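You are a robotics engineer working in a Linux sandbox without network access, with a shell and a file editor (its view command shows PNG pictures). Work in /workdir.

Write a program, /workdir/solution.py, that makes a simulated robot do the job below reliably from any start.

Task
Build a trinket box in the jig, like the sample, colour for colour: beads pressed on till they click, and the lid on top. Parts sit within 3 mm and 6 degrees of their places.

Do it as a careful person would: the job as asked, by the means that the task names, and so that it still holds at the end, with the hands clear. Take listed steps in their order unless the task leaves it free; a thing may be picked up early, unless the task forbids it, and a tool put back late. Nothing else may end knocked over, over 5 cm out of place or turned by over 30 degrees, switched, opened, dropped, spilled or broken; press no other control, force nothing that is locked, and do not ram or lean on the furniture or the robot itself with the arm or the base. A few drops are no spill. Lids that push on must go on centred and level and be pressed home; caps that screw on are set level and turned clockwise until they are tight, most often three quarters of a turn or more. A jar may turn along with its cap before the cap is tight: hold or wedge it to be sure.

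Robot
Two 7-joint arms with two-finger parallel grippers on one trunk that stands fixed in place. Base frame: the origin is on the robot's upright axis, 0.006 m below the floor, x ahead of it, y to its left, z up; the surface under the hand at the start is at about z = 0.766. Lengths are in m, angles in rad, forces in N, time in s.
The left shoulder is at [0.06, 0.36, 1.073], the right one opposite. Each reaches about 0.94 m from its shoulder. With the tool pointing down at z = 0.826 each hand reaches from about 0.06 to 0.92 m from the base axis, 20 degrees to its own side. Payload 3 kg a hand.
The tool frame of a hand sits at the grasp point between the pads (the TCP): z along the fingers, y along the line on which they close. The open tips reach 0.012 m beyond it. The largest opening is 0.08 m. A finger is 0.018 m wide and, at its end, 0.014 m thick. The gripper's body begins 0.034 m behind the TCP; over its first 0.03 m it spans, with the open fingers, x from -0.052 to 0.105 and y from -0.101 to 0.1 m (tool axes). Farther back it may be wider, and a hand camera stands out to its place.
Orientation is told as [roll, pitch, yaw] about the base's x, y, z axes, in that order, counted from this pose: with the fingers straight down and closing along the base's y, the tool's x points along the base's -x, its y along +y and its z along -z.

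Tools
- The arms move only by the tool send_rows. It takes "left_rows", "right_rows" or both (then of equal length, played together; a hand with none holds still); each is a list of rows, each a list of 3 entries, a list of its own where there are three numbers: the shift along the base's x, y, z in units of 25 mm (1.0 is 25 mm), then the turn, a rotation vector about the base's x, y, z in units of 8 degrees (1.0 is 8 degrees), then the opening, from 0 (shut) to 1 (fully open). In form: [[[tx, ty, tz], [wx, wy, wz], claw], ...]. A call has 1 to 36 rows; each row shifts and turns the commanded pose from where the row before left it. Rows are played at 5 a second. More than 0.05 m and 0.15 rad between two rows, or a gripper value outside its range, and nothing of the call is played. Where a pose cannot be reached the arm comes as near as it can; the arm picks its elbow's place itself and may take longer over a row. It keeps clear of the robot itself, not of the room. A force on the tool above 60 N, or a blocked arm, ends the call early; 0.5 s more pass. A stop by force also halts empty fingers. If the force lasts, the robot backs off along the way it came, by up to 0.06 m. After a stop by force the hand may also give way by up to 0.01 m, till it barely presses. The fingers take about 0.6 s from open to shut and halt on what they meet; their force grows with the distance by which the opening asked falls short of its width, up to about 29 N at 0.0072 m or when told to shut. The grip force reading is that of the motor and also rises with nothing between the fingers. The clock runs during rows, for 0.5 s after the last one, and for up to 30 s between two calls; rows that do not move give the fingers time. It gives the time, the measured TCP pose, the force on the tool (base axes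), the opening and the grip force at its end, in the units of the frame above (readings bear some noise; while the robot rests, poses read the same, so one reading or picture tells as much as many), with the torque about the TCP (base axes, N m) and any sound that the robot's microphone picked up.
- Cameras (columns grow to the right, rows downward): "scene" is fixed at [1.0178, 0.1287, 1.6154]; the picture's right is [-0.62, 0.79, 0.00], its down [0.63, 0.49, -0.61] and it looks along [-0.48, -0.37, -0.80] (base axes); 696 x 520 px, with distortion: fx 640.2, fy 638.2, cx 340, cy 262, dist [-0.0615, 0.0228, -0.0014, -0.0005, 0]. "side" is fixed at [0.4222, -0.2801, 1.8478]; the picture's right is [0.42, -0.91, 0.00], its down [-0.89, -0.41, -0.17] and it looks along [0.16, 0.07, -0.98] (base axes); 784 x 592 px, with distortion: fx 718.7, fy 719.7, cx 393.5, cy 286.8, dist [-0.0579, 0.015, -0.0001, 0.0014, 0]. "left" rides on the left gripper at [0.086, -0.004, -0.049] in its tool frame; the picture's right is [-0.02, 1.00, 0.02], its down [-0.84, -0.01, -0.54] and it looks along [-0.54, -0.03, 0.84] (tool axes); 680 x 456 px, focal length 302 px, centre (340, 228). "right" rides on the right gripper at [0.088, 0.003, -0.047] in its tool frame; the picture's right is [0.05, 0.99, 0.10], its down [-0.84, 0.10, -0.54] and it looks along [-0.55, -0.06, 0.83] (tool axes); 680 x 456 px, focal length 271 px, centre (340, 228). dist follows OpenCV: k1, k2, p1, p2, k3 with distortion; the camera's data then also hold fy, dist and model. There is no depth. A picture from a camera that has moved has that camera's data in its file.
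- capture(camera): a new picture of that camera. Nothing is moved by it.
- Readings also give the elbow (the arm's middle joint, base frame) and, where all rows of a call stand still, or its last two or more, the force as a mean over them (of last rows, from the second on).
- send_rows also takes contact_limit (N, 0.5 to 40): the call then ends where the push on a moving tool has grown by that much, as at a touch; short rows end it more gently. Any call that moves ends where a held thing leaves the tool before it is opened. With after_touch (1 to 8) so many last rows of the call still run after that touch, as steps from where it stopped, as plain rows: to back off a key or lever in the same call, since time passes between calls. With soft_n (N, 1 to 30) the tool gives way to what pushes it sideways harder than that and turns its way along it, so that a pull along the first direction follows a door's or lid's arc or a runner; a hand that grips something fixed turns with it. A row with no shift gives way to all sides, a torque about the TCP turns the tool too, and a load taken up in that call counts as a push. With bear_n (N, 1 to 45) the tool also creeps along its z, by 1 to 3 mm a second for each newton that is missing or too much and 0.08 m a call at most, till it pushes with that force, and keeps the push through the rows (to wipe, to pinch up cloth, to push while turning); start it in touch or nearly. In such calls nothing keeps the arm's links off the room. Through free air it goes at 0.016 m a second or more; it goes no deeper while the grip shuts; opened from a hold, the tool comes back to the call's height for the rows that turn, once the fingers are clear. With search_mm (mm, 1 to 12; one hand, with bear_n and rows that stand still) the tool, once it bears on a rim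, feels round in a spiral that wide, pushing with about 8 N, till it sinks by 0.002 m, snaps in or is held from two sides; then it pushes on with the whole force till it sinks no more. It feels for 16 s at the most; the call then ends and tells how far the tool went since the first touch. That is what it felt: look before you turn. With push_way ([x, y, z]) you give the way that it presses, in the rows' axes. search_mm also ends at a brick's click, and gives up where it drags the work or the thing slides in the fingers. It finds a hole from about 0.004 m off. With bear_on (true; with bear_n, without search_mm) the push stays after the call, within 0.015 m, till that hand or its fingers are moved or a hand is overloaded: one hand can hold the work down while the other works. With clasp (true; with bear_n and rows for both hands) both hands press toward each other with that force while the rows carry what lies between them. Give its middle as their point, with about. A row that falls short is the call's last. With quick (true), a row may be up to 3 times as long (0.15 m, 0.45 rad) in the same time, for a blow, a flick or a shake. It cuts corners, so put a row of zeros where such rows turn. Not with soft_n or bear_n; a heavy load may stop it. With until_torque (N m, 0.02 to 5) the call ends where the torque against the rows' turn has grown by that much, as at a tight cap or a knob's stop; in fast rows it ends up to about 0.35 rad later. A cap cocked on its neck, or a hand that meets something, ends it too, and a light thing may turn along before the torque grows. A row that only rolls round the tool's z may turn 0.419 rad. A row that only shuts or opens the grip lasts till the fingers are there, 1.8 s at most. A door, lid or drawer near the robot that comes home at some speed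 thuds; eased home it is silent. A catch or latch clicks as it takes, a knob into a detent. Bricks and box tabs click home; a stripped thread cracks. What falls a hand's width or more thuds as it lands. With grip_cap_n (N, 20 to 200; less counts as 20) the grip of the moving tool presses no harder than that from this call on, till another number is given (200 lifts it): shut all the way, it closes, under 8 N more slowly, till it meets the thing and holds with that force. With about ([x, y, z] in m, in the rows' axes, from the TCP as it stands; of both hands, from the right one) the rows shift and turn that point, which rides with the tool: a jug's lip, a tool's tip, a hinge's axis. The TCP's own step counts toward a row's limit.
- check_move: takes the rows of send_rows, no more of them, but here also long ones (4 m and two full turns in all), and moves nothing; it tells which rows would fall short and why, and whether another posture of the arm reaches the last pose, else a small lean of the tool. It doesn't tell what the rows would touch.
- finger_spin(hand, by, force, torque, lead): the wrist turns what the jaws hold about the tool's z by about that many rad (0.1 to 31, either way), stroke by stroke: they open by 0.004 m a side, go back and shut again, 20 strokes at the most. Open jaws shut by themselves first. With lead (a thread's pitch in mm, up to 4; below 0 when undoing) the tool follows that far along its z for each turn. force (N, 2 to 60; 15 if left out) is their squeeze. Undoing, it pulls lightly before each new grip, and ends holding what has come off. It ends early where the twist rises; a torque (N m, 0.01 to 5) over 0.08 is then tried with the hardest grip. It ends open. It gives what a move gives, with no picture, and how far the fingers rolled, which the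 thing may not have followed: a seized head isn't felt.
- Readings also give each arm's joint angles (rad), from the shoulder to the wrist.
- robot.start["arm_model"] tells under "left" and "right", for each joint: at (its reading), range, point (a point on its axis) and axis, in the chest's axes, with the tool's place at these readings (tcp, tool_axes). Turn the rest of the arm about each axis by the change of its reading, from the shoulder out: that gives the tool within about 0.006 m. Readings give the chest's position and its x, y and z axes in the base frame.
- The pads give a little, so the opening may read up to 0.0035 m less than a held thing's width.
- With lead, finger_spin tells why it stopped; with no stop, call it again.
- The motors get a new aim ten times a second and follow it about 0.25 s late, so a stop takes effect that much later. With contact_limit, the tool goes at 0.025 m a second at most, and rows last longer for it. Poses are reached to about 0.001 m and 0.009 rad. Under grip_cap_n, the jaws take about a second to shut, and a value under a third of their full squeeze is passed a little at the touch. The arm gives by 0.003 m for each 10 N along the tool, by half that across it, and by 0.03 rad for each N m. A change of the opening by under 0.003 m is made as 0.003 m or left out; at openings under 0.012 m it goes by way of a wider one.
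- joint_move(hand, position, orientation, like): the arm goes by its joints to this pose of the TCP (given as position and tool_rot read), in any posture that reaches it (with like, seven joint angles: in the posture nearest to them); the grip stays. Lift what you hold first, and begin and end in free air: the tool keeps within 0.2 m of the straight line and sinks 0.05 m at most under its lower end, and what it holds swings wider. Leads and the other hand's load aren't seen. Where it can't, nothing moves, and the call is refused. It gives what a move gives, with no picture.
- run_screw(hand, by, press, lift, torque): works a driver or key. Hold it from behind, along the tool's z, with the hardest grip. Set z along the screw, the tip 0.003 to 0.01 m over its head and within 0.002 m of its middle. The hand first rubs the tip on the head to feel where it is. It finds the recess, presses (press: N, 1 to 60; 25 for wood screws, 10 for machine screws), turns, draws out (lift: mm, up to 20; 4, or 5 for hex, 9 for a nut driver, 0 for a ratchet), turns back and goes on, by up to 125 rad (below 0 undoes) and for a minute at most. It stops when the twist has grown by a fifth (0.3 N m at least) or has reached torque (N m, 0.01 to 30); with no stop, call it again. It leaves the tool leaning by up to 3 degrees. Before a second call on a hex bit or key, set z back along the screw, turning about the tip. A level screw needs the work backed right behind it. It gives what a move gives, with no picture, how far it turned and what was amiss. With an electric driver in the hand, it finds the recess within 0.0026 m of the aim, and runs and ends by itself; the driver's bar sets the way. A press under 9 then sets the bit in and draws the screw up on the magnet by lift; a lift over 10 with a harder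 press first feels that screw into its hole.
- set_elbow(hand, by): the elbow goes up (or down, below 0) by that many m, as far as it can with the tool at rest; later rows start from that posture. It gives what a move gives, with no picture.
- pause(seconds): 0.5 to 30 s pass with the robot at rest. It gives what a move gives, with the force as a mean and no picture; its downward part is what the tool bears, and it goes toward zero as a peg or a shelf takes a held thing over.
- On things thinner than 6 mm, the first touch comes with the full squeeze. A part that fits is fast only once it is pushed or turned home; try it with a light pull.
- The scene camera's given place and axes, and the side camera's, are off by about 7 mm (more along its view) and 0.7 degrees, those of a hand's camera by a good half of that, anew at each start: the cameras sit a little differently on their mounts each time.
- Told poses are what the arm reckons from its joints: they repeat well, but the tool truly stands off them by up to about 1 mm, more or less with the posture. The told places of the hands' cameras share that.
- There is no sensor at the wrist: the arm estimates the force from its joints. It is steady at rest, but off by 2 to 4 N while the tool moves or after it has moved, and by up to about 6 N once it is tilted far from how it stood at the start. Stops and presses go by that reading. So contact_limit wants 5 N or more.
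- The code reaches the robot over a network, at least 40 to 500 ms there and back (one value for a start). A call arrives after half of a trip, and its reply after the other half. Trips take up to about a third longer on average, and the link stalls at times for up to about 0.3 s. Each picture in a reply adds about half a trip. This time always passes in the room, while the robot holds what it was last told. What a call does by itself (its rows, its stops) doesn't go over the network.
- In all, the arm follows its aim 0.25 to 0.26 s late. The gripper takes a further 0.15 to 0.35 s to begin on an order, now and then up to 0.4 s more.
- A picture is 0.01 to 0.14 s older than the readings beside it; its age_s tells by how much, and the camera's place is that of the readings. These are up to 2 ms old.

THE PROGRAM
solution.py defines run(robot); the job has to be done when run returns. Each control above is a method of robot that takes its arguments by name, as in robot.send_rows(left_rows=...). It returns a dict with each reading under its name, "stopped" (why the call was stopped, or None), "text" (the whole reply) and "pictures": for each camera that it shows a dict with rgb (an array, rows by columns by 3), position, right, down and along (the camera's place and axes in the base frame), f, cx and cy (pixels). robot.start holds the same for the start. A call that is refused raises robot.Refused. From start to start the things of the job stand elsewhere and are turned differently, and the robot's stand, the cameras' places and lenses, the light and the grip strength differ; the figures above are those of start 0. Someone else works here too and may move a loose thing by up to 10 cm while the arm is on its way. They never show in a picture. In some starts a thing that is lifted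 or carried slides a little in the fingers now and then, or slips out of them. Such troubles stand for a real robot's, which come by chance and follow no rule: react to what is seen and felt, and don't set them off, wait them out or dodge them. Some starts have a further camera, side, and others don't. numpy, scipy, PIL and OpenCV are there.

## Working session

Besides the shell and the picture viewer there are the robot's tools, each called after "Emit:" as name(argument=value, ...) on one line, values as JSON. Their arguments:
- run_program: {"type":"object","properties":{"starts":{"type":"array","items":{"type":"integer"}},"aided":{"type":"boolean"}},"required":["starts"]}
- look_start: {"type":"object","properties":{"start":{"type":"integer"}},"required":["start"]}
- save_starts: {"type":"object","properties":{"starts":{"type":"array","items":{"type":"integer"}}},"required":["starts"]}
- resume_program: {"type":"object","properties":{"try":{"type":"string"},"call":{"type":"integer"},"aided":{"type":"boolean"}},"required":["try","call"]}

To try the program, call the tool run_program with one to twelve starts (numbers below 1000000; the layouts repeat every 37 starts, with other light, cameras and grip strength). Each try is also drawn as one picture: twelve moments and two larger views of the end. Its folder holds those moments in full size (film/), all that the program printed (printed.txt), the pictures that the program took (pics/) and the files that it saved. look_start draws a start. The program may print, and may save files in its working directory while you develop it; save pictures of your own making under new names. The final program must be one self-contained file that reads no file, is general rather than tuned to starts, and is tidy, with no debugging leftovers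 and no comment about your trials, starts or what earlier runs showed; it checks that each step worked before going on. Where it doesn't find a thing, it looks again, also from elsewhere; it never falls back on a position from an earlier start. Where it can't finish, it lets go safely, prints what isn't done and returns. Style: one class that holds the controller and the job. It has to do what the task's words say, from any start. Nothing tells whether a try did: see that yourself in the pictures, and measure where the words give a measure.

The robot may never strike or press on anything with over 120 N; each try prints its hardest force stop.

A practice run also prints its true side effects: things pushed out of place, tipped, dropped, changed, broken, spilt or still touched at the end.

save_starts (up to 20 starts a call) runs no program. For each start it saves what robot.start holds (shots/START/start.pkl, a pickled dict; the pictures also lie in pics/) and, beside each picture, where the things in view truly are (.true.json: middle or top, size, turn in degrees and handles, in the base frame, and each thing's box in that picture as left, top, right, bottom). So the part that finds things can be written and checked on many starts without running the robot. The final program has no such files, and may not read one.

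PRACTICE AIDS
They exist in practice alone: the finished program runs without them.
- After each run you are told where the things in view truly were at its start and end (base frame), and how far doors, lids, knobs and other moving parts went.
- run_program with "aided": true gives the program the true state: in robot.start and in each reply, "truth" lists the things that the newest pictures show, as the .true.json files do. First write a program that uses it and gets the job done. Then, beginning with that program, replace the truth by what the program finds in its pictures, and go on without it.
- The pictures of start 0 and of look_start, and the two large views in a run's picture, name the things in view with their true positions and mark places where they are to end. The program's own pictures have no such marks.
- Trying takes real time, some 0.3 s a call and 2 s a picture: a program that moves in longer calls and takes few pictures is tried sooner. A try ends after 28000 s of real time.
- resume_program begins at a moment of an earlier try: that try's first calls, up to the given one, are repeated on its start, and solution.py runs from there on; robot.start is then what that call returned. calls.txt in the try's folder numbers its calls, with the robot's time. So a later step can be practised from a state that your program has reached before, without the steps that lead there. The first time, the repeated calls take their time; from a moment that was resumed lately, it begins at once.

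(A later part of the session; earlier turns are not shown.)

Emit:
run_program(starts=[79,80,81,82,83,84,85,86,87,88,89,90], aided=true)

```text
start 79: the program ran to its end; ended at 853 s after 412 calls; force stops 0; side effects: none; picture: runs/024_start79/film.png
truly, at the start (base frame, m): purple drilled bar middle [0.615, 0.097, 0.766], turned 179.0 degrees; purple drilled bar middle [0.627, -0.341, 0.766], turned -25.0 degrees; plain drilled bar middle [0.669, -0.003, 0.766], turned -14.0 degrees; plain drilled bar middle [0.775, -0.417, 0.766], turned 139.0 degrees; green drilled bar middle [0.588, 0.063, 0.766], turned -175.0 degrees; green drilled bar middle [0.565, -0.081, 0.766], turned -98.0 degrees; pink drilled bar middle [0.72, -0.252, 0.766], turned -13.0 degrees; pink drilled bar middle [0.647, -0.049, 0.766], turned 6.0 degrees; knobbed stick lid middle [0.601, -0.433, 0.775], turned 15.0 degrees; corner bead middle [0.51, 0.09, 0.768], turned 101.0 degrees; corner bead middle [0.521, -0.284, 0.768], turned -155.0 degrees; corner bead middle [0.624, -0.29, 0.768], turned 161.0 degrees; corner bead middle [0.556, -0.27, 0.768], turned -38.0 degrees; sample trinket box middle [0.617, 0.196, 0.806], turned -97.0 degrees; dowelled stick floor middle [0.679, -0.148, 0.797], turned -85.0 degrees
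truly, at the end (base frame, m): purple drilled bar middle [0.633, -0.153, 0.783], turned -83.0 degrees; purple drilled bar middle [0.725, -0.143, 0.783], turned 97.0 degrees; plain drilled bar middle [0.674, -0.102, 0.795], turned 7.0 degrees; plain drilled bar middle [0.685, -0.194, 0.795], turned 7.0 degrees; green drilled bar middle [0.633, -0.153, 0.806], turned 97.0 degrees; green drilled bar middle [0.725, -0.142, 0.806], turned -83.0 degrees; pink drilled bar middle [0.685, -0.194, 0.818], turned 7.0 degrees; pink drilled bar middle [0.674, -0.102, 0.818], turned 7.0 degrees; knobbed stick lid middle [0.679, -0.148, 0.833], turned 97.0 degrees; corner bead middle [0.627, -0.107, 0.833], turned -70.0 degrees; corner bead middle [0.638, -0.2, 0.833], turned 166.0 degrees; corner bead middle [0.72, -0.096, 0.833], turned 93.0 degrees; corner bead middle [0.731, -0.189, 0.833], turned -16.0 degrees; cotton rag middle [0.604, 0.435, 0.761], its own corners [[0.436, 0.541, 0.761], [0.492, 0.287, 0.762], [0.752, 0.336, 0.761], [0.698, 0.59, 0.762]], 100% lying open; sample trinket box middle [0.617, 0.196, 0.806], turned -97.0 degrees
All parts are in their places.
real 1220 cpu 112

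start 80: the program ran to its end; ended at 883 s after 421 calls; force stops 0; side effects: none; picture: runs/024_start80/film.png
truly, at the start (base frame, m): purple drilled bar middle [0.82, -0.245, 0.767], turned -73.0 degrees; purple drilled bar middle [0.667, -0.223, 0.767], turned -163.0 degrees; plain drilled bar middle [0.815, -0.405, 0.767], turned 6.0 degrees; plain drilled bar middle [0.807, -0.352, 0.767], turned -174.0 degrees; green drilled bar middle [0.671, 0.15, 0.767], turned -180.0 degrees; green drilled bar middle [0.756, -0.015, 0.767], turned -168.0 degrees; pink drilled bar middle [0.65, -0.099, 0.767], turned -37.0 degrees; pink drilled bar middle [0.725, 0.051, 0.767], turned 179.0 degrees; knobbed stick lid middle [0.682, -0.403, 0.776], turned 105.0 degrees; corner bead middle [0.587, 0.145, 0.77], turned -27.0 degrees; corner bead middle [0.652, -0.028, 0.77], turned -18.0 degrees; corner bead middle [0.626, 0.023, 0.77], turned 25.0 degrees; corner bead middle [0.713, 0.119, 0.77], turned -159.0 degrees; sample trinket box middle [0.718, 0.248, 0.809], turned -81.0 degrees; dowelled stick floor middle [0.777, -0.099, 0.799], turned -86.0 degrees
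truly, at the end (base frame, m): purple drilled bar middle [0.826, -0.096, 0.785], turned 94.0 degrees; purple drilled bar middle [0.73, -0.103, 0.785], turned -86.0 degrees; plain drilled bar middle [0.774, -0.052, 0.797], turned 4.0 degrees; plain drilled bar middle [0.781, -0.147, 0.797], turned -176.0 degrees; green drilled bar middle [0.825, -0.096, 0.809], turned -86.0 degrees; green drilled bar middle [0.73, -0.103, 0.809], turned 94.0 degrees; pink drilled bar middle [0.781, -0.148, 0.821], turned 4.0 degrees; pink drilled bar middle [0.774, -0.052, 0.821], turned -176.0 degrees; knobbed stick lid middle [0.777, -0.1, 0.837], turned -86.0 degrees; corner bead middle [0.734, -0.151, 0.837], turned 152.0 degrees; corner bead middle [0.822, -0.048, 0.837], turned -120.0 degrees; corner bead middle [0.829, -0.144, 0.837], turned 139.0 degrees; corner bead middle [0.726, -0.055, 0.837], turned 160.0 degrees; cotton rag middle [0.705, 0.485, 0.762], its own corners [[0.538, 0.592, 0.763], [0.592, 0.337, 0.764], [0.853, 0.385, 0.762], [0.8, 0.639, 0.764]], 100% lying open
With the bead: the right arm was stopped: stopped in row 21 (right han
All parts are in their places.
real 1198 cpu 109

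start 81: the program ran to its end; ended at 993 s after 438 calls; force stops 0; side effects: none; picture: runs/024_start81/film.png
truly, at the start (base frame, m): purple drilled bar middle [0.749, -0.339, 0.759], turned -60.0 degrees; purple drilled bar middle [0.665, -0.09, 0.759], turned -180.0 degrees; plain drilled bar middle [0.732, -0.527, 0.759], turned 176.0 degrees; plain drilled bar middle [0.591, -0.209, 0.759], turned 117.0 degrees; green drilled bar middle [0.679, -0.391, 0.759], turned 166.0 degrees; green drilled bar middle [0.782, -0.472, 0.759], turned -11.0 degrees; pink drilled bar middle [0.53, -0.067, 0.759], turned 52.0 degrees; pink drilled bar middle [0.709, -0.018, 0.759], turned 151.0 degrees; knobbed stick lid middle [0.555, -0.37, 0.767], turned -83.0 degrees; corner bead middle [0.59, -0.02, 0.761], turned -92.0 degrees; corner bead middle [0.583, 0.062, 0.761], turned -128.0 degrees; corner bead middle [0.64, -0.349, 0.761], turned -123.0 degrees; corner bead middle [0.53, -0.178, 0.761], turned -67.0 degrees; dowelled stick floor middle [0.694, -0.195, 0.789], turned -87.0 degrees; sample trinket box middle [0.647, 0.158, 0.798], turned -84.0 degrees
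truly, at the end (base frame, m): purple drilled bar middle [0.74, -0.193, 0.776], turned -87.0 degrees; purple drilled bar middle [0.649, -0.197, 0.776], turned -87.0 degrees; plain drilled bar middle [0.693, -0.15, 0.787], turned -177.0 degrees; plain drilled bar middle [0.697, -0.24, 0.787], turned -177.0 degrees; green drilled bar middle [0.74, -0.193, 0.798], turned 93.0 degrees; green drilled bar middle [0.65, -0.197, 0.798], turned 93.0 degrees; pink drilled bar middle [0.693, -0.15, 0.81], turned 3.0 degrees; pink drilled bar middle [0.697, -0.24, 0.809], turned 3.0 degrees; knobbed stick lid middle [0.695, -0.195, 0.825], turned 93.0 degrees; corner bead middle [0.737, -0.148, 0.824], turned 110.0 degrees; corner bead middle [0.651, -0.243, 0.824], turned 153.0 degrees; corner bead middle [0.742, -0.238, 0.824], turned 132.0 degrees; corner bead middle [0.647, -0.152, 0.824], turned 133.0 degrees; cotton rag middle [0.634, 0.39, 0.754], its own corners [[0.469, 0.5, 0.755], [0.518, 0.245, 0.755], [0.78, 0.287, 0.754], [0.732, 0.543, 0.755]], 100% lying open
With the purple bar: the right arm was stopped: stopped in row 11 (rig
With the plain bar: the bar is not as it was.
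All parts are in their places.
real 1249 cpu 118

start 82: the program ran to its end; ended at 799 s after 379 calls; force stops 0; side effects: none; picture: runs/024_start82/film.png
truly, at the start (base frame, m): purple drilled bar middle [0.499, 0.131, 0.762], turned -89.0 degrees; purple drilled bar middle [0.612, -0.237, 0.762], turned 11.0 degrees; plain drilled bar middle [0.574, -0.2, 0.762], turned -171.0 degrees; plain drilled bar middle [0.655, 0.117, 0.762], turned -3.0 degrees; green drilled bar middle [0.73, -0.173, 0.762], turned 155.0 degrees; green drilled bar middle [0.724, -0.392, 0.762], turned 160.0 degrees; pink drilled bar middle [0.609, 0.198, 0.762], turned 168.0 degrees; pink drilled bar middle [0.507, -0.052, 0.762], turned -87.0 degrees; knobbed stick lid middle [0.539, -0.332, 0.77], turned -62.0 degrees; corner bead middle [0.649, 0.043, 0.764], turned -85.0 degrees; corner bead middle [0.703, 0.053, 0.764], turned -63.0 degrees; corner bead middle [0.519, 0.231, 0.764], turned -142.0 degrees; corner bead middle [0.569, 0.103, 0.764], turned 41.0 degrees; sample trinket box middle [0.631, 0.294, 0.801], turned -85.0 degrees; cotton rag middle [0.633, 0.53, 0.757], its own corners [[0.473, 0.648, 0.758], [0.51, 0.391, 0.758], [0.773, 0.421, 0.757], [0.738, 0.678, 0.758]], 100% lying open; dowelled stick floor middle [0.665, -0.057, 0.792], turned -89.0 degrees
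truly, at the end (base frame, m): purple drilled bar middle [0.62, -0.057, 0.779], turned -90.0 degrees; purple drilled bar middle [0.709, -0.057, 0.779], turned 90.0 degrees; plain drilled bar middle [0.665, -0.102, 0.79], turned -179.0 degrees; plain drilled bar middle [0.664, -0.012, 0.79], turned -180.0 degrees; green drilled bar middle [0.709, -0.057, 0.801], turned 90.0 degrees; green drilled bar middle [0.62, -0.057, 0.801], turned 90.0 degrees; pink drilled bar middle [0.664, -0.012, 0.812], turned -180.0 degrees; pink drilled bar middle [0.665, -0.102, 0.812], turned 1.0 degrees; knobbed stick lid middle [0.665, -0.056, 0.827], turned 91.0 degrees; corner bead middle [0.71, -0.101, 0.827], turned -174.0 degrees; corner bead middle [0.709, -0.011, 0.827], turned 71.0 degrees; corner bead middle [0.62, -0.102, 0.827], turned -125.0 degrees; corner bead middle [0.619, -0.012, 0.827], turned -139.0 degrees; sample trinket box middle [0.631, 0.294, 0.801], turned -85.0 degrees; cotton rag middle [0.633, 0.53, 0.757], its own corners [[0.473, 0.648, 0.758], [0.51, 0.391, 0.758], [0.773, 0.421, 0.757], [0.738, 0.678, 0.758]], 100% lying open
All parts are in their places.
real 1121 cpu 103

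start 83: the program ran to its end; ended at 1156 s after 457 calls; force stops 0; side effects: none; picture: runs/024_start83/film.png
truly, at the start (base frame, m): purple drilled bar middle [0.739, 0.052, 0.771], turned -161.0 degrees; purple drilled bar middle [0.85, -0.388, 0.771], turned 89.0 degrees; plain drilled bar middle [0.84, -0.29, 0.771], turned 10.0 degrees; plain drilled bar middle [0.808, -0.07, 0.771], turned -154.0 degrees; green drilled bar middle [0.779, 0.014, 0.771], turned -6.0 degrees; green drilled bar middle [0.768, -0.413, 0.771], turned -90.0 degrees; pink drilled bar middle [0.661, -0.47, 0.771], turned -163.0 degrees; pink drilled bar middle [0.648, -0.177, 0.771], turned -152.0 degrees; knobbed stick lid middle [0.663, -0.355, 0.78], turned -109.0 degrees; corner bead middle [0.704, -0.087, 0.774], turned -155.0 degrees; corner bead middle [0.751, -0.284, 0.774], turned 121.0 degrees; corner bead middle [0.637, -0.23, 0.774], turned -102.0 degrees; corner bead middle [0.667, -0.014, 0.774], turned 139.0 degrees; sample trinket box middle [0.744, 0.161, 0.811], turned -96.0 degrees; dowelled stick floor middle [0.779, -0.179, 0.801], turned -91.0 degrees; cotton rag middle [0.763, 0.408, 0.766], its own corners [[0.607, 0.531, 0.767], [0.637, 0.272, 0.768], [0.901, 0.295, 0.766], [0.873, 0.553, 0.768]], 100% lying open
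truly, at the end (base frame, m): purple drilled bar middle [0.825, -0.18, 0.788], turned -91.0 degrees; purple drilled bar middle [0.735, -0.177, 0.788], turned 89.0 degrees; plain drilled bar middle [0.779, -0.223, 0.799], turned -1.0 degrees; plain drilled bar middle [0.781, -0.133, 0.799], turned 179.0 degrees; green drilled bar middle [0.735, -0.177, 0.811], turned -91.0 degrees; green drilled bar middle [0.825, -0.179, 0.811], turned -91.0 degrees; pink drilled bar middle [0.78, -0.133, 0.822], turned 179.0 degrees; pink drilled bar middle [0.779, -0.223, 0.822], turned 179.0 degrees; knobbed stick lid middle [0.78, -0.177, 0.837], turned -91.0 degrees; corner bead middle [0.826, -0.134, 0.837], turned 143.0 degrees; corner bead middle [0.733, -0.223, 0.837], turned -146.0 degrees; corner bead middle [0.824, -0.225, 0.837], turned 109.0 degrees; corner bead middle [0.735, -0.132, 0.837], turned -42.0 degrees
With the purple bar: the left arm was stopped: stopped in row 9 (left 
With the purple bar: the bar is not as it was.
All parts are in their places.
real 1494 cpu 131

start 84: the program ran to its end; ended at 923 s after 417 calls; force stops 0; side effects: none; picture: runs/024_start84/film.png
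truly, at the start (base frame, m): purple drilled bar middle [0.621, 0.043, 0.76], turned -95.0 degrees; purple drilled bar middle [0.687, -0.257, 0.76], turned -163.0 degrees; plain drilled bar middle [0.693, -0.074, 0.76], turned -4.0 degrees; plain drilled bar middle [0.548, -0.113, 0.76], turned 164.0 degrees; green drilled bar middle [0.567, -0.073, 0.76], turned -8.0 degrees; green drilled bar middle [0.767, -0.463, 0.76], turned -153.0 degrees; pink drilled bar middle [0.713, -0.372, 0.76], turned 20.0 degrees; pink drilled bar middle [0.556, -0.238, 0.76], turned 78.0 degrees; knobbed stick lid middle [0.568, -0.397, 0.769], turned 115.0 degrees; corner bead middle [0.583, -0.003, 0.763], turned -87.0 degrees; corner bead middle [0.483, -0.053, 0.763], turned 72.0 degrees; corner bead middle [0.532, 0.088, 0.763], turned -25.0 degrees; corner bead middle [0.496, -0.017, 0.763], turned 21.0 degrees; sample trinket box middle [0.606, 0.196, 0.801], turned -93.0 degrees; dowelled stick floor middle [0.682, -0.155, 0.791], turned -84.0 degrees; cotton rag middle [0.59, 0.425, 0.755], its own corners [[0.419, 0.527, 0.756], [0.482, 0.274, 0.757], [0.741, 0.331, 0.755], [0.679, 0.583, 0.757]], 100% lying open
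truly, at the end (base frame, m): purple drilled bar middle [0.636, -0.159, 0.778], turned -84.0 degrees; purple drilled bar middle [0.727, -0.15, 0.778], turned -84.0 degrees; plain drilled bar middle [0.677, -0.109, 0.789], turned -174.0 degrees; plain drilled bar middle [0.686, -0.2, 0.789], turned -174.0 degrees; green drilled bar middle [0.727, -0.15, 0.801], turned 96.0 degrees; green drilled bar middle [0.636, -0.159, 0.801], turned -84.0 degrees; pink drilled bar middle [0.686, -0.2, 0.812], turned 6.0 degrees; pink drilled bar middle [0.677, -0.109, 0.812], turned -174.0 degrees; knobbed stick lid middle [0.681, -0.154, 0.827], turned -84.0 degrees; corner bead middle [0.723, -0.104, 0.827], turned 98.0 degrees; corner bead middle [0.631, -0.113, 0.827], turned -105.0 degrees; corner bead middle [0.64, -0.205, 0.827], turned 173.0 degrees; corner bead middle [0.732, -0.196, 0.827], turned 176.0 degrees; cotton rag middle [0.59, 0.425, 0.755], its own corners [[0.419, 0.527, 0.756], [0.482, 0.274, 0.757], [0.741, 0.331, 0.755], [0.679, 0.583, 0.757]], 100% lying open; sample trinket box middle [0.606, 0.196, 0.801], turned -93.0 degrees
With the bead: the right arm was stopped: stopped in row 28 (right han
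All parts are in their places.
real 1254 cpu 110

start 85: the program ran to its end; ended at 905 s after 391 calls; force stops 0; side effects: none; picture: runs/024_start85/film.png
truly, at the start (base frame, m): purple drilled bar middle [0.836, 0.056, 0.765], turned -94.0 degrees; purple drilled bar middle [0.694, -0.39, 0.765], turned -14.0 degrees; plain drilled bar middle [0.843, -0.36, 0.765], turned -32.0 degrees; plain drilled bar middle [0.718, 0.069, 0.765], turned -59.0 degrees; green drilled bar middle [0.881, -0.056, 0.765], turned 178.0 degrees; green drilled bar middle [0.859, -0.472, 0.765], turned -152.0 degrees; pink drilled bar middle [0.709, -0.175, 0.765], turned -160.0 degrees; pink drilled bar middle [0.847, -0.274, 0.765], turned -7.0 degrees; knobbed stick lid middle [0.705, -0.308, 0.773], turned -89.0 degrees; corner bead middle [0.649, 0.007, 0.767], turned -171.0 degrees; corner bead middle [0.733, -0.004, 0.767], turned 160.0 degrees; corner bead middle [0.697, -0.095, 0.767], turned 177.0 degrees; corner bead middle [0.691, -0.048, 0.767], turned 100.0 degrees; dowelled stick floor middle [0.833, -0.13, 0.795], turned -91.0 degrees; sample trinket box middle [0.807, 0.224, 0.804], turned -56.0 degrees
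truly, at the end (base frame, m): purple drilled bar middle [0.789, -0.128, 0.782], turned -92.0 degrees; purple drilled bar middle [0.877, -0.131, 0.782], turned -92.0 degrees; plain drilled bar middle [0.831, -0.174, 0.793], turned -2.0 degrees; plain drilled bar middle [0.835, -0.085, 0.793], turned -2.0 degrees; green drilled bar middle [0.789, -0.128, 0.804], turned -92.0 degrees; green drilled bar middle [0.877, -0.132, 0.804], turned -92.0 degrees; pink drilled bar middle [0.831, -0.174, 0.815], turned -2.0 degrees; pink drilled bar middle [0.834, -0.085, 0.815], turned -2.0 degrees; knobbed stick lid middle [0.833, -0.13, 0.829], turned 88.0 degrees; corner bead middle [0.787, -0.172, 0.829], turned 15.0 degrees; corner bead middle [0.879, -0.087, 0.829], turned 69.0 degrees; corner bead middle [0.875, -0.176, 0.829], turned 24.0 degrees; corner bead middle [0.79, -0.084, 0.829], turned -73.0 degrees
All parts are in their places.
real 1159 cpu 107

start 86: the program ran to its end; ended at 860 s after 383 calls; force stops 0; side effects: none; picture: runs/024_start86/film.png
truly, at the start (base frame, m): purple drilled bar middle [0.801, -0.235, 0.772], turned -2.0 degrees; purple drilled bar middle [0.759, -0.182, 0.772], turned -174.0 degrees; plain drilled bar middle [0.723, -0.482, 0.772], turned -171.0 degrees; plain drilled bar middle [0.744, -0.057, 0.772], turned -12.0 degrees; green drilled bar middle [0.767, -0.53, 0.772], turned 164.0 degrees; green drilled bar middle [0.697, -0.633, 0.772], turned -165.0 degrees; pink drilled bar middle [0.68, -0.107, 0.772], turned -41.0 degrees; pink drilled bar middle [0.796, -0.434, 0.772], turned 173.0 degrees; knobbed stick lid middle [0.608, -0.451, 0.781], turned -100.0 degrees; corner bead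 middle [0.644, -0.208, 0.774], turned -81.0 degrees; corner bead middle [0.652, -0.301, 0.774], turned 70.0 degrees; corner bead middle [0.584, -0.229, 0.774], turned -127.0 degrees; corner bead middle [0.6, -0.075, 0.774], turned -65.0 degrees; sample trinket box middle [0.75, 0.029, 0.813], turned -99.0 degrees; cotton rag middle [0.785, 0.272, 0.766], its own corners [[0.641, 0.409, 0.767], [0.646, 0.148, 0.768], [0.911, 0.146, 0.766], [0.907, 0.405, 0.768]], 100% lying open; rubber stamp middle [0.971, 0.161, 0.805], turned -85.0 degrees
truly, at the end (base frame, m): purple drilled bar middle [0.696, -0.31, 0.789], turned 84.0 degrees; purple drilled bar middle [0.791, -0.32, 0.789], turned 84.0 degrees; plain drilled bar middle [0.738, -0.363, 0.801], turned 174.0 degrees; plain drilled bar middle [0.749, -0.268, 0.801], turned -6.0 degrees; green drilled bar middle [0.791, -0.321, 0.813], turned 84.0 degrees; green drilled bar middle [0.696, -0.31, 0.813], turned -96.0 degrees; pink drilled bar middle [0.748, -0.268, 0.825], turned -6.0 degrees; pink drilled bar middle [0.738, -0.363, 0.825], turned 174.0 degrees; knobbed stick lid middle [0.743, -0.315, 0.841], turned 84.0 degrees; corner bead middle [0.796, -0.273, 0.84], turned 101.0 degrees; corner bead middle [0.786, -0.368, 0.84], turned -106.0 degrees; corner bead middle [0.701, -0.263, 0.84], turned 92.0 degrees; corner bead middle [0.691, -0.358, 0.84], turned 108.0 degrees
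All parts are in their places.
real 1187 cpu 102

start 87: the program ran to its end; ended at 1125 s after 471 calls; force stops 0; side effects: none; picture: runs/024_start87/film.png
truly, at the start (base frame, m): purple drilled bar middle [0.798, -0.317, 0.775], turned -151.0 degrees; purple drilled bar middle [0.821, -0.37, 0.775], turned -133.0 degrees; plain drilled bar middle [0.814, -0.017, 0.775], turned 86.0 degrees; plain drilled bar middle [0.81, 0.097, 0.775], turned -1.0 degrees; green drilled bar middle [0.724, -0.043, 0.775], turned -63.0 degrees; green drilled bar middle [0.744, -0.478, 0.775], turned -154.0 degrees; pink drilled bar middle [0.706, 0.048, 0.775], turned -19.0 degrees; pink drilled bar middle [0.796, -0.244, 0.775], turned 175.0 degrees; knobbed stick lid middle [0.672, -0.336, 0.784], turned -105.0 degrees; corner bead middle [0.682, -0.204, 0.778], turned -89.0 degrees; corner bead middle [0.674, -0.026, 0.778], turned -128.0 degrees; corner bead middle [0.644, -0.098, 0.778], turned -136.0 degrees; corner bead middle [0.709, -0.234, 0.778], turned -44.0 degrees; sample trinket box middle [0.807, 0.185, 0.815], turned -81.0 degrees
truly, at the end (base frame, m): purple drilled bar middle [0.78, -0.166, 0.792], turned -93.0 degrees; purple drilled bar middle [0.87, -0.171, 0.792], turned -93.0 degrees; plain drilled bar middle [0.822, -0.214, 0.804], turned -4.0 degrees; plain drilled bar middle [0.828, -0.124, 0.804], turned -3.0 degrees; green drilled bar middle [0.87, -0.171, 0.815], turned 86.0 degrees; green drilled bar middle [0.78, -0.166, 0.815], turned -93.0 degrees; pink drilled bar middle [0.822, -0.214, 0.826], turned 177.0 degrees; pink drilled bar middle [0.828, -0.124, 0.826], turned -3.0 degrees; knobbed stick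 lid middle [0.826, -0.169, 0.841], turned -93.0 degrees; corner bead middle [0.867, -0.217, 0.841], turned 113.0 degrees; corner bead middle [0.777, -0.212, 0.841], turned 49.0 degrees; corner bead middle [0.782, -0.121, 0.841], turned 40.0 degrees; corner bead middle [0.872, -0.126, 0.841], turned 135.0 degrees
With the bead: the right arm was stopped: stopped in row 12 (right han
All parts are in their places.
real 1391 cpu 116

start 88: the program ran to its end; ended at 1223 s after 524 calls; force stops 0; side effects: none; picture: runs/024_start88/film.png
truly, at the start (base frame, m): purple drilled bar middle [0.757, -0.509, 0.767], turned -51.0 degrees; purple drilled bar middle [0.65, -0.157, 0.767], turned 70.0 degrees; plain drilled bar middle [0.686, 0.036, 0.767], turned 12.0 degrees; plain drilled bar middle [0.693, 0.099, 0.767], turned -17.0 degrees; green drilled bar middle [0.816, 0.082, 0.767], turned -156.0 degrees; green drilled bar middle [0.828, -0.396, 0.767], turned 66.0 degrees; pink drilled bar middle [0.823, -0.035, 0.767], turned -15.0 degrees; pink drilled bar middle [0.791, -0.368, 0.767], turned 80.0 degrees; knobbed stick lid middle [0.708, -0.361, 0.776], turned -93.0 degrees; corner bead middle [0.62, -0.089, 0.769], turned 62.0 degrees; corner bead middle [0.655, -0.017, 0.769], turned -18.0 degrees; corner bead middle [0.751, -0.006, 0.769], turned 133.0 degrees; corner bead middle [0.67, -0.075, 0.769], turned 163.0 degrees; sample trinket box middle [0.79, 0.198, 0.806], turned -84.0 degrees; dowelled stick floor middle [0.783, -0.154, 0.797], turned -96.0 degrees
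truly, at the end (base frame, m): purple drilled bar middle [0.738, -0.148, 0.784], turned -97.0 degrees; purple drilled bar middle [0.827, -0.159, 0.784], turned -97.0 degrees; plain drilled bar middle [0.777, -0.198, 0.795], turned -7.0 degrees; plain drilled bar middle [0.788, -0.109, 0.795], turned 173.0 degrees; green drilled bar middle [0.738, -0.148, 0.806], turned 83.0 degrees; green drilled bar middle [0.827, -0.159, 0.806], turned 83.0 degrees; pink drilled bar middle [0.788, -0.109, 0.817], turned -7.0 degrees; pink drilled bar middle [0.777, -0.198, 0.817], turned -7.0 degrees; knobbed stick lid middle [0.783, -0.154, 0.832], turned -97.0 degrees; corner bead middle [0.822, -0.204, 0.832], turned -150.0 degrees; corner bead middle [0.743, -0.104, 0.832], turned 151.0 degrees; corner bead middle [0.732, -0.193, 0.832], turned 143.0 degrees; corner bead middle [0.833, -0.115, 0.832], turned 61.0 degrees
With the bead: the bead is not as it was.
With the bead: the right arm was stopped: stopped in row 8 (right hand
With the bead: the right arm was stopped: stopped in row 6 (right hand
All parts are in their places.
real 1529 cpu 129

start 89: the program ran to its end; ended at 796 s after 376 calls; force stops 0; side effects: none; picture: runs/024_start89/film.png
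truly, at the start (base frame, m): purple drilled bar middle [0.717, 0.04, 0.769], turned -159.0 degrees; purple drilled bar middle [0.803, -0.335, 0.769], turned -34.0 degrees; plain drilled bar middle [0.635, -0.201, 0.769], turned 26.0 degrees; plain drilled bar middle [0.658, 0.158, 0.769], turned 21.0 degrees; green drilled bar middle [0.789, -0.205, 0.769], turned 128.0 degrees; green drilled bar middle [0.685, 0.101, 0.769], turned -179.0 degrees; pink drilled bar middle [0.567, -0.07, 0.769], turned 173.0 degrees; pink drilled bar middle [0.699, -0.282, 0.769], turned 30.0 degrees; knobbed stick lid middle [0.655, -0.399, 0.778], turned -8.0 degrees; corner bead middle [0.531, -0.016, 0.771], turned -171.0 degrees; corner bead middle [0.599, 0.091, 0.771], turned -170.0 degrees; corner bead middle [0.538, 0.049, 0.771], turned -12.0 degrees; corner bead middle [0.594, -0.009, 0.771], turned -87.0 degrees; sample trinket box middle [0.643, 0.253, 0.81], turned -75.0 degrees; dowelled stick floor middle [0.722, -0.081, 0.801], turned -84.0 degrees; cotton rag middle [0.629, 0.499, 0.763], its own corners [[0.459, 0.6, 0.764], [0.522, 0.347, 0.765], [0.781, 0.405, 0.763], [0.719, 0.657, 0.765]], 100% lying open
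truly, at the end (base frame, m): purple drilled bar middle [0.769, -0.078, 0.786], turned 96.0 degrees; purple drilled bar middle [0.673, -0.088, 0.786], turned -84.0 degrees; plain drilled bar middle [0.726, -0.13, 0.798], turned 6.0 degrees; plain drilled bar middle [0.716, -0.035, 0.798], turned 6.0 degrees; green drilled bar middle [0.769, -0.077, 0.81], turned 96.0 degrees; green drilled bar middle [0.673, -0.088, 0.81], turned 96.0 degrees; pink drilled bar middle [0.716, -0.035, 0.822], turned 6.0 degrees; pink drilled bar middle [0.726, -0.13, 0.822], turned 6.0 degrees; knobbed stick lid middle [0.721, -0.082, 0.838], turned 96.0 degrees; corner bead middle [0.774, -0.125, 0.838], turned 28.0 degrees; corner bead middle [0.668, -0.04, 0.838], turned 1.0 degrees; corner bead middle [0.679, -0.135, 0.838], turned 165.0 degrees; corner bead middle [0.764, -0.029, 0.838], turned 72.0 degrees; cotton rag middle [0.629, 0.499, 0.763], its own corners [[0.459, 0.6, 0.764], [0.522, 0.347, 0.765], [0.781, 0.405, 0.763], [0.719, 0.657, 0.765]], 100% lying open; sample trinket box middle [0.643, 0.253, 0.81], turned -75.0 degrees
All parts are in their places.
real 1084 cpu 102

start 90: the program ran to its end; ended at 896 s after 441 calls; force stops 0; side effects: none; picture: runs/024_start90/film.png
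truly, at the start (base frame, m): purple drilled bar middle [0.746, -0.28, 0.773], turned 3.0 degrees; purple drilled bar middle [0.835, -0.441, 0.773], turned -38.0 degrees; plain drilled bar middle [0.828, 0.037, 0.773], turned 27.0 degrees; plain drilled bar middle [0.683, -0.024, 0.773], turned -85.0 degrees; green drilled bar middle [0.815, -0.053, 0.773], turned 177.0 degrees; green drilled bar middle [0.717, -0.364, 0.773], turned 57.0 degrees; pink drilled bar middle [0.611, -0.391, 0.773], turned 55.0 degrees; pink drilled bar middle [0.792, 0.082, 0.773], turned 173.0 degrees; knobbed stick lid middle [0.636, -0.255, 0.781], turned 58.0 degrees; corner bead middle [0.659, 0.081, 0.775], turned 55.0 degrees; corner bead middle [0.641, -0.133, 0.775], turned -59.0 degrees; corner bead middle [0.701, -0.173, 0.775], turned -38.0 degrees; corner bead middle [0.636, -0.027, 0.775], turned -114.0 degrees; sample trinket box middle [0.791, 0.211, 0.813], turned -83.0 degrees; cotton rag middle [0.827, 0.44, 0.767], its own corners [[0.684, 0.577, 0.768], [0.688, 0.316, 0.769], [0.953, 0.314, 0.767], [0.95, 0.573, 0.769]], 100% lying open
truly, at the end (base frame, m): purple drilled bar middle [0.831, -0.152, 0.79], turned 83.0 degrees; purple drilled bar middle [0.739, -0.141, 0.79], turned 83.0 degrees; plain drilled bar middle [0.79, -0.1, 0.802], turned -7.0 degrees; plain drilled bar middle [0.779, -0.193, 0.802], turned 173.0 degrees; green drilled bar middle [0.738, -0.141, 0.813], turned 83.0 degrees; green drilled bar middle [0.831, -0.152, 0.813], turned -97.0 degrees; pink drilled bar middle [0.779, -0.193, 0.825], turned -7.0 degrees; pink drilled bar middle [0.79, -0.1, 0.825], turned -7.0 degrees; knobbed stick lid middle [0.784, -0.146, 0.841], turned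 83.0 degrees; corner bead middle [0.733, -0.188, 0.84], turned 13.0 degrees; corner bead middle [0.826, -0.199, 0.84], turned 108.0 degrees; corner bead middle [0.837, -0.106, 0.84], turned -42.0 degrees; corner bead middle [0.744, -0.095, 0.84], turned 59.0 degrees
With the purple bar: the bar is not as it was.
All parts are in their places.
real 1261 cpu 107
```

```bash
cd /workdir && cat src/e_arm.py src/f_ctrl.py src/g_calib.py
```

```text
# ---------------------------------------------------------------- what an arm can do

def tool_pose(at, yaw, lean=0.0, roll=0.0):
    """The tool pointing down, its camera behind it as seen along yaw; lean raises the camera."""
    return pose(at, yaw, 0, roll) @ pose(pitch=np.pi + lean)


def shoulder(hand):
    return np.array([0.06, 0.36 * SIDE[hand], 1.073])


def bearing(hand, point):
    way = point - shoulder(hand)
    return np.arctan2(way[1], way[0])


def posture(hand, tool):
    """How far the arm is from being stretched, how much its wrist is bent, and the angle of its last joint."""
    x, y, z = apply(inv(tool), shoulder(hand)) + (0, 0, TOOL_LENGTH)
    out = np.hypot(x, y) - WRIST_OFFSET
    span, middle = np.hypot(out, z), np.mean(TWIST_RANGE)
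    bend = np.arctan2(out, -z) - np.arccos(min(1, (FOREARM ** 2 + span ** 2 - UPPER_ARM ** 2) / (2 * FOREARM * span))) - 12 * DEG
    return ARM_LENGTH - span, bend, middle + wrapped(SIDE[hand] * np.arctan2(y, x) - middle)


def strain(hand, tool):
    """A cost that grows near the arm's limits and is infinite beyond them."""
    slack, bend, twist = posture(hand, tool)
    margins = np.array([slack / 0.012, (bend - 0.1) / 0.4, min(twist - TWIST_RANGE[0], TWIST_RANGE[1] - twist) / 0.3])
    return np.inf if margins.min() < 0 else np.maximum(0, 1 - margins) ** 2 @ (3, 8, 2)


def within_reach(hand, tool, slack=4 * MM):
    """This pose, drawn level toward the shoulder as far as needed."""
    inward = -pose(yaw=bearing(hand, tool[:3, 3]))[:3, 0]
    for _ in range(6):
        tool = shifted(tool, inward * max(0, slack - posture(hand, tool)[0]))
    return tool


def swing_and_turn(hand, tool):
    """The tool's tilt, as a rotation vector, and its yaw, counted the way that the wrist can go."""
    axis = np.cross((0, 0, -1), tool[:3, 2])
    swing = axis / (norm(axis) + 1e-12) * np.arctan2(norm(axis), -tool[2, 2])
    yaw = yaw_of(Rotation.from_rotvec(-swing).as_matrix() @ tool[:3, :3])
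    middle = bearing(hand, tool[:3, 3]) + SIDE[hand] * np.mean(TWIST_RANGE)
    return swing, middle + wrapped(yaw - middle)


def glide(hand, start, end, stride):
    """Poses, one a row, that lead from start to end and ease in and out."""
    (swing_a, yaw_a), (swing_b, yaw_b) = swing_and_turn(hand, start), swing_and_turn(hand, end)
    way = end[:3, 3] - start[:3, 3]
    rows = max(norm(way) / stride, np.hypot(norm(swing_b - swing_a), yaw_b - yaw_a) / 0.125)
    steps = np.r_[0.5, np.ones(max(0, int(np.ceil(rows - 1.25)))), 0.5, 0.25]
    poses = []
    for share in np.cumsum(steps) / steps.sum():
        tool = tool_pose(start[:3, 3] + share * way, yaw_a + share * (yaw_b - yaw_a))
        tool[:3, :3] = Rotation.from_rotvec(swing_a + share * (swing_b - swing_a)).as_matrix() @ tool[:3, :3]
        poses.append(tool)
    return poses


def filled(boxes, step=5 * MM):
    """Points on the sides and tops of boxes."""
    points = []
    for middle, half in boxes:
        grid = np.stack(np.meshgrid(*[np.linspace(-1, 1, int(2 * size / step) + 2) for size in half]), -1)
        points.append(apply(middle, grid[(abs(grid[..., :2]).max(-1) == 1) | (grid[..., 2] == 1)] * half))
    return np.vstack(points)


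def clearance(boxes, points):
    """The least distance from points to boxes that lie along the axes."""
    return min(np.sqrt((np.maximum(abs(points - middle[:3, 3]) - half, 0) ** 2).sum(1).min(initial=1.0))
               for middle, half in boxes)


def hand_room(hand, tool, gap, points):
    """The least distance from points to the fingers, the hand and the wrist."""
    local = apply(inv(tool), points)
    x, y, _ = apply(inv(tool), shoulder(hand))
    wrist = np.r_[np.array([x, y]) * WRIST_OFFSET / np.hypot(x, y), -TOOL_LENGTH]
    above = local[local[:, 2] < -0.025]
    return min(clearance(finger_blocks(gap), local[abs(local[:, 0]) < 0.02]), clearance(HAND_BLOCKS, above),
               norm(above - wrist, axis=1).min(initial=1.0) - 0.085)


def crowding(room):
    """A cost that grows as the hand's room shrinks and is infinite without any."""
    return np.inf if room < 0.5 * MM else 3 * max(0, 1 - room / (5 * MM)) ** 2


NO_WAY = Record(cost=np.inf)


def ranked(options):
    """Those options that can be done, the cheapest first."""
    return sorted((option for option in options if option.cost < np.inf), key=lambda option: option.cost)


def cheapest(options):
    return (ranked(options) + [NO_WAY])[0]


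# ---------------------------------------------------------------- grips

def grip(cost, lean, tip_height, offset=0, yaw=0, turns=(0, 180), laid=None):
    """The tool's pose in a part's frame, the fingertips so many millimetres over the part's underside.

    The part's turns make no difference to it. A part that is to be laid down otherwise than it was
    taken has the grip for that in laid.
    """
    height = tip_height + 12 * np.cos(lean * DEG) + 9 * abs(np.sin(lean * DEG))
    tool = pose(yaw=yaw * DEG) @ tool_pose((offset * MM, 0, height * MM), 0, lean * DEG)
    return Record(cost=cost, tool=tool, turns=turns, laid=laid, name=(lean, tip_height, offset, yaw))


ALL_ROUND = range(0, 360, 15)
GRIPS = {'bar': [grip(0.05 * lean + 0.05 * (offset - 8), lean, 2, offset)
                 for lean, offset in product((0, 10, 20, 30, 38, 45), (8, 19, 30))],
         'bead': [grip(0.1 * lean, lean, 2, turns=ALL_ROUND) for lean in (0, 8, 16, 24, 32, 40)],
         'lid': [grip(0.05 * abs(lean - 10), lean, 14, yaw=yaw) for lean, yaw in product((10, 0, 25, 38), range(0, 180, 30))]}


def makeshift_grips(leans, offsets, cost=0.5, **options):
    """Grips that only serve to get a part out of a tight place."""
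    return [grip(cost + 0.05 * abs(lean) + 2 * abs(offset / offsets[-1]) + 0.4 * tip, lean, tip, offset, **options)
            for lean, offset, tip in product(leans, offsets, (2, 7.5))]


MOVING_GRIPS = {'bar': GRIPS['bar'] + makeshift_grips((0, 20, 40, -15, -30), (8, 30, 45, -10, -30, -45)),
                'bead': GRIPS['bead'] + makeshift_grips((0, 20, 40, -15), (0, -5), turns=ALL_ROUND),
                'lying bead': [option for yaw in ALL_ROUND for option in
                               makeshift_grips((0, 20, 40, -15), (0, -5), DETOUR if yaw % 90 else 0, yaw=yaw, turns=(0,))],
                'lid': GRIPS['lid'] + [grip(3, -15, 16, yaw=yaw) for yaw in range(0, 180, 30)]}
MOVING_GRIPS['edgewise bar'] = MOVING_GRIPS['bar']
# A bar on its edge is taken so that the other hand can take it over; a bead is stood up by tilting the hand.
TURNING_GRIPS = {'bar': [grip(0, 0, 2, -36), grip(1, -15, 2, -36)],
                 'bead': [grip(0, 45, 2, 2, turns=(0,), laid=grip(0, -22, 1.5)),
                          grip(0, -22, 2, -3, turns=(180,), laid=grip(0, 45, 1.5))]}
GRIP_WIDTH = {'bar': BAR_WIDTH, 'bead': 2 * BEAD_RADIUS, 'lid': 2 * KNOB_RADIUS}
# Yaws and rolls of the hand against a part that the closing fingers set right.
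SKEWS = {'bar': [(0, 0), (-15, 0), (15, 0), (0, -20), (0, 20), (-30, 0), (30, 0)],
         'bead': [(0, 0), (0, -20), (0, 20)], 'lid': [(0, 0)]}
ROLLS = {'bar': sorted(range(-32, 33, 4), key=abs), 'bead': (0,), 'lid': (0,)}   # that the dowels set right
# How far a part may sit off in the fingers: along its own axes, then in yaw, pitch and roll.
PLAY = {kind: np.multiply(play, [MM] * 3 + [DEG] * 3) for kind, play in
        {'bar': (1.5, 0.6, 1.2, 0.4, 2.5, 0.4), 'bead': (1.2, 0.6, 0.4, 0.01, 0.01, 0.01), 'lid': (1.5, 0.6, 1.2, 3, 2, 2)}.items()}


# ---------------------------------------------------------------- the controller and the job

def loose_part(kind, colour, at, upright=True, astray=False):
    """A part that is still to be fitted. One that is astray does not lie flat on the table."""
    return Record(kind=kind, colour=colour, pose=at, upright=upright, astray=astray)


def shape_of(part):
    return part.kind if part.upright else {'bar': 'edgewise bar', 'bead': 'lying bead'}[part.kind]


def alike(a, b):
    return (a.kind, a.colour) == (b.kind, b.colour)


def name_of(part):
    return f'{part.colour} {part.kind}' if part.colour else part.kind


class Mishap(Exception):
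    """Something went otherwise than planned."""


class DeadEnd(Mishap):
    """No way is seen to go on."""


class BoxBuilder:
    def __init__(self, robot):
        self.robot = robot
        self.state = robot.start
        self.claw = {hand: 1.0 for hand in SIDE}
        self.aim = {hand: self.tool(hand) for hand in SIDE}
        self.working = 'right'
        self.held = None
        self.clicked = False
        self.had_mishap = False
        self.told_mount = {hand: inv(self.tool(hand)) @ view_of(robot.start['pictures'][hand]).frame for hand in SIDE}
        self.mount = dict(self.told_mount)
        self.table = ROUGH_TABLE
        self.scale = 0.97 * MM      # metres to a millimetre of the drawings
        self.jig = None
        self.jig_for = {}           # the jig's pose as each arm reckons it
        self.floor = None
        self.sample = None
        self.loose = []
        self.steps = []
        self.built = []
        self.clutter = np.zeros((0, 3))
        self.blocked = []           # poses at which the tool met something unforeseen

    # ------------------------------------------------------------ moving

    def tool(self, hand):
        roll, pitch, yaw = self.state[hand + '_tool_rot']
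        return pose(self.state[hand + '_position'], yaw, pitch, roll) @ pose(pitch=np.pi)

    def gap(self, hand):
        return self.state[hand + '_finger_gap']

    def command(self, control, **arguments):
        """Call one of the robot's controls and take its readings; a refusal counts as a stop."""
        try:
            self.state = control(**arguments)
        except self.robot.Refused as refusal:
            self.state = dict(self.state, stopped=str(refusal))
        self.clicked |= any(sound in str(self.state.get('heard')) for sound in ('snap', 'click'))

    def follow(self, hand, poses, rest=0, **options):
        """Send the tool through poses, one a row, and let it rest for some rows. True if nothing stopped it."""
        poses = [self.aim[hand]] + poses
        poses += poses[-1:] * rest
        rows = [[((b[:3, 3] - a[:3, 3]) / ROW_SHIFT).tolist(), (turn_between(a, b) / ROW_TURN).tolist(), self.claw[hand]]
                for a, b in zip(poses, poses[1:])]
        for first in range(0, len(rows), MAX_ROWS):
            self.command(self.robot.send_rows, **{hand + '_rows': rows[first:first + MAX_ROWS]}, **options)
            if self.state['stopped']:
                self.aim[hand] = self.tool(hand)
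                return False
        self.aim[hand] = poses[-1]
        return True

    def mend_aim(self, hand):
        """A free tool at rest stands where it was told to, but for the arm's finest step: learn that place from it."""
        aim, tool = self.aim[hand], self.tool(hand)
        shift, turn = tool[:3, 3] - aim[:3, 3], turn_between(aim, tool)
        share = 0.3 if norm(shift) < 1.2 * MM and norm(turn) < 0.6 * DEG else 1.0
        if share == 1: dbg('aim off', (shift * 1000).round(1), (turn / DEG).round(1))
        self.aim[hand] = shifted(aim, share * shift)
        self.aim[hand][:3, :3] = Rotation.from_rotvec(share * turn).as_matrix() @ aim[:3, :3]

    def go(self, hand, path, rest):
        """Follow a path through free air."""
        if not self.follow(hand, path, rest):
            raise Mishap(f'the {hand} arm was stopped: {self.state["stopped"]}')
        if rest > 1:
            self.mend_aim(hand)

    def move(self, hand, to, stride=0.02, rest=2):
        self.go(hand, glide(hand, self.aim[hand], to, stride), rest)

    def lower(self, hand, to, stride=5 * MM):
        """Go down to a pose, slowly and only until a touch; gives the height that was left."""
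        way = self.aim[hand][:3, 3] - to[:3, 3]
        free = self.follow(hand, glide(hand, self.aim[hand], to, stride), 1, contact_limit=TOUCH)
        left = self.tool(hand)[2, 3] - to[2, 3]
        if not free:
            self.aim[hand] = shifted(to, way * np.clip(left / max(way[2], MM), 0, 1))
        return left

    def overhead(self, hand, tool):
        return within_reach(hand, raised(tool, max(0, self.table + TRAVEL_HEIGHT - tool[2, 3])))

    def rise(self, hand, height=TRAVEL_HEIGHT):
        """Go straight up to a height over the table, unless the tool is there already."""
        by = self.table + height - self.aim[hand][2, 3]
        if by > 5 * MM:
            self.go(hand, [within_reach(hand, tool, 0) for tool in glide(hand, self.aim[hand], raised(self.aim[hand], by), 0.016)], 2)

    def change_to(self, hand):
        """Park the other hand, and place the jig by this arm's reckoning."""
        if self.working not in (None, hand):
            self.park(self.working)
        self.working = hand
        if hand in self.jig_for:
            self.floor = self.jig_for[hand] @ inv(self.jig) @ self.floor
            self.jig, self.table = self.jig_for[hand], self.jig_for[hand][2, 3]

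    def travel(self, hand, to):
        """Go up, across above everything, and down to a pose."""
        self.change_to(hand)
        self.rise(hand)
        above = self.overhead(hand, to)
        path = [within_reach(hand, tool) for tool in glide(hand, self.aim[hand], above, 0.036)]
        self.go(hand, path + (glide(hand, above, to, 0.02) if norm(above - to) > 0 else []), 2)

    def winding(self, hand):
        """How far the upper arm is rolled out of its usual posture."""
        return abs(self.state[hand + '_joint angles'][2])

    def park(self, hand):
        """Bring an arm back to its side of the robot and to its usual posture."""
        place = tool_pose((0.38, 0.42 * SIDE[hand], self.table + 0.27), 0)
        self.travel(hand, place)
        if self.winding(hand) > 0.4:
            self.command(self.robot.joint_move, hand=hand, position=place[:3, 3].tolist(), orientation=[0, 0, 0], like=REST_POSTURE)
            dbg('unwound', self.state['stopped'], self.state[hand + '_joint angles'])
            self.aim[hand] = self.tool(hand)
        self.working = None

    def set_gap(self, hand, gap):
        self.claw[hand] = gap / FULL_GAP
        self.follow(hand, [], 3)

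    # ------------------------------------------------------------ looking

    def sized(self, frame):
        """What takes a drawing's millimetres to a thing at this pose."""
        return frame @ np.diag([self.scale] * 3 + [1])

    def in_metres(self, frame):
        return shifted(frame, frame[:3, 3] * (self.scale - 1))

    def seat_of(self, step):
        return self.floor @ self.in_metres(step.seat)

    def entry_height(self, step):
        """How far over its seat a part first meets the dowels, or the lid the beads."""
        return ((WALL_TOP + BEAD_HEIGHT if step.kind == 'lid' else DOWEL_TOP) - step.seat[2, 3]) * self.scale

    def developed(self, camera, picture):
        """A picture with its camera's calibrated pose, what the hand hides of it, and its colours."""
        view = view_of(picture)
        if camera in SIDE:
            view.tool = view.frame @ inv(self.told_mount[camera])
            view.frame = view.tool @ self.mount[camera]
            blocks = finger_blocks(self.gap(camera)) + HAND_BLOCKS[:1]
            view.in_front = [(inv(self.mount[camera]) @ middle, half + MM) for middle, half in blocks]
            view.clear = blanked(view, [(view.tool @ middle, half) for middle, half in blocks], 2 * MM)
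        grid = level_grid(WORK_AREA, self.table, 4 * MM) if self.jig is None else apply(self.jig, level_grid(PAPER, 0, 3 * MM))
        sort_colours(view, paper_colour(view, grid))
        return view

    def look(self, camera):
        return self.developed(camera, self.robot.capture(camera=camera)['pictures'][camera])

    def look_at(self, hand, point, tool, height=TRAVEL_HEIGHT):
        """With the tool turned as given, take a picture that has a point well clear of the open fingers."""
        self.claw[hand] = 1.0
        if self.winding(hand) > 1.2:
            self.park(hand)
        tool = raised(tool, self.table + height - tool[2, 3])
        camera = tool @ self.mount[hand]
        ray = camera[:3, :3] @ (0, -0.2, 1)
        hit = camera[:3, 3] + ray * (point[2] - camera[2, 3]) / ray[2]
        self.travel(hand, within_reach(hand, shifted(tool, point - hit)))
        return self.look(hand)

    # ------------------------------------------------------------ the jig and the cameras

    def jig_candidates(self, views):
        """Places that look like the jig in these pictures, the likeliest first."""
        votes = 0
        for view in views:
            grid, score, _ = match(view, JIG_PATTERN, WORK_AREA, self.table, self.scale,
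                                   np.arange(-45, 45, 10) * DEG, step=5 * MM)
            votes = votes + cv2.dilate(np.maximum(score, 0), np.ones((7, 7))) ** 3
        votes = cv2.GaussianBlur(votes, (0, 0), 2)
        return [at for _, at in peaks((grid, votes, votes * 0), 0.03, (0.1, 0.1), 3)]

    def jig_in(self, view, near):
        """The floor's pose by one picture, and the share of its edges that bear it out."""
        guesses = []
        for z in self.table + np.arange(-0.032, 0.025, 0.006):
            guesses += peaks(match(view, JIG_PATTERN, around(near, 0.15), z, self.scale, np.arange(-45, 45, 3) * DEG),
                             0.3, (0.1, 0.1), 1)
        results = [(None, 0.0)]
        drawing = assembled([(DRAWINGS['floor'], pose()), (DRAWINGS['jig'], pose())])
        for (_, guess), turn in product(sorted(guesses, key=lambda found: -found[0])[:3], (0, np.pi / 2)):
            def at(x):
                return guess @ pose(x[:3], turn + x[3])
            x, share = fit([(view, drawing, lambda x: inv(view.frame) @ self.sized(at(x)))],
                           [2 * MM, 2 * MM, 4 * MM, 1.5 * DEG], spacing=3)
            results.append((at(x), share))
        return max(results, key=lambda result: result[1])

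    def calibrate(self, hand, near, twist):
        """Look at the jig from five sides; find the camera's mounting, the jig's pose and the kit's size."""
        sights = []
        for turn, lean, height in ((0, 0, 0.27), (-70, 20, 0.14), (0, 0, 0.115), (90, -10, 0.125), (170, 35, 0.13)):
            yaw = bearing(hand, near[:3, 3]) - SIDE[hand] * (turn + twist) * DEG
            view = self.look_at(hand, near[:3, 3], tool_pose(near[:3, 3], yaw, lean * DEG), height)
            floor, share = self.jig_in(view, near)
            if share > 0.55:
                sights.append((view, floor))
                near = floor
            elif not sights and share < 0.35:
                break
        if len(sights) < 4:
            return False

        def solved(x):
            return self.mount[hand] @ nudge(x[:6]), near @ pose(x[6:9], x[9]), self.scale * (1 + x[10])

        def place(x, view):
            mount, floor, scale = solved(x)
            return inv(view.tool @ mount) @ floor @ np.diag([scale] * 3 + [1])

        def misfit(x):
            marks = corners(block((-HOLE, HOLE), (-HOLE, HOLE), (0, SILL_TOP)))
            return np.r_[np.ravel([pixels(view, apply(place(x, view), marks)) - project(view, apply(self.sized(floor), marks))
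                                   for view, floor in sights]), x / spread]

        spread = np.r_[[5 * MM] * 3, [0.5 * DEG] * 3, [10 * MM] * 3, DEG, 0.04]
        drawing = assembled([(DRAWINGS['floor'], pose()), (DRAWINGS['jig'], pose())])
        rough = least_squares(misfit, spread * 0, x_scale=spread).x
        fine, share = fit([(view, drawing, lambda x, view=view: place(rough + x, view)) for view, _ in sights], spread, search=0)
        dbg('calib', hand, share, (rough + fine) / np.r_[[MM] * 3, [DEG] * 3, [MM] * 3, DEG, 1], fine / np.r_[[MM] * 3, [DEG] * 3, [MM] * 3, DEG, 1])
        if share > 0.55:
            self.mount[hand], self.jig, self.scale = solved(rough + fine)
            self.jig_for[hand], self.floor, self.table = self.jig, self.jig, self.jig[2, 3]
        return share > 0.55

    def find_jig(self, hand):
        """Calibrate a hand on the jig; if that fails, look for the jig from other places."""
        views = [self.developed(*item) for item in self.robot.start['pictures'].items()]
        for twist in (0, 20, -20):
            if any(self.calibrate(hand, near, twist) for near in (self.jig_candidates(views) if self.jig is None else [self.jig])):
                return
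            points = [np.array([0.68, y, self.table]) for y in (-0.25, -0.1, 0.05)]
            views = [self.look_at(hand, point, tool_pose(point, twist * DEG), 0.3) for point in points] + [self.look('scene')]
        raise Mishap('the jig was not found')
```

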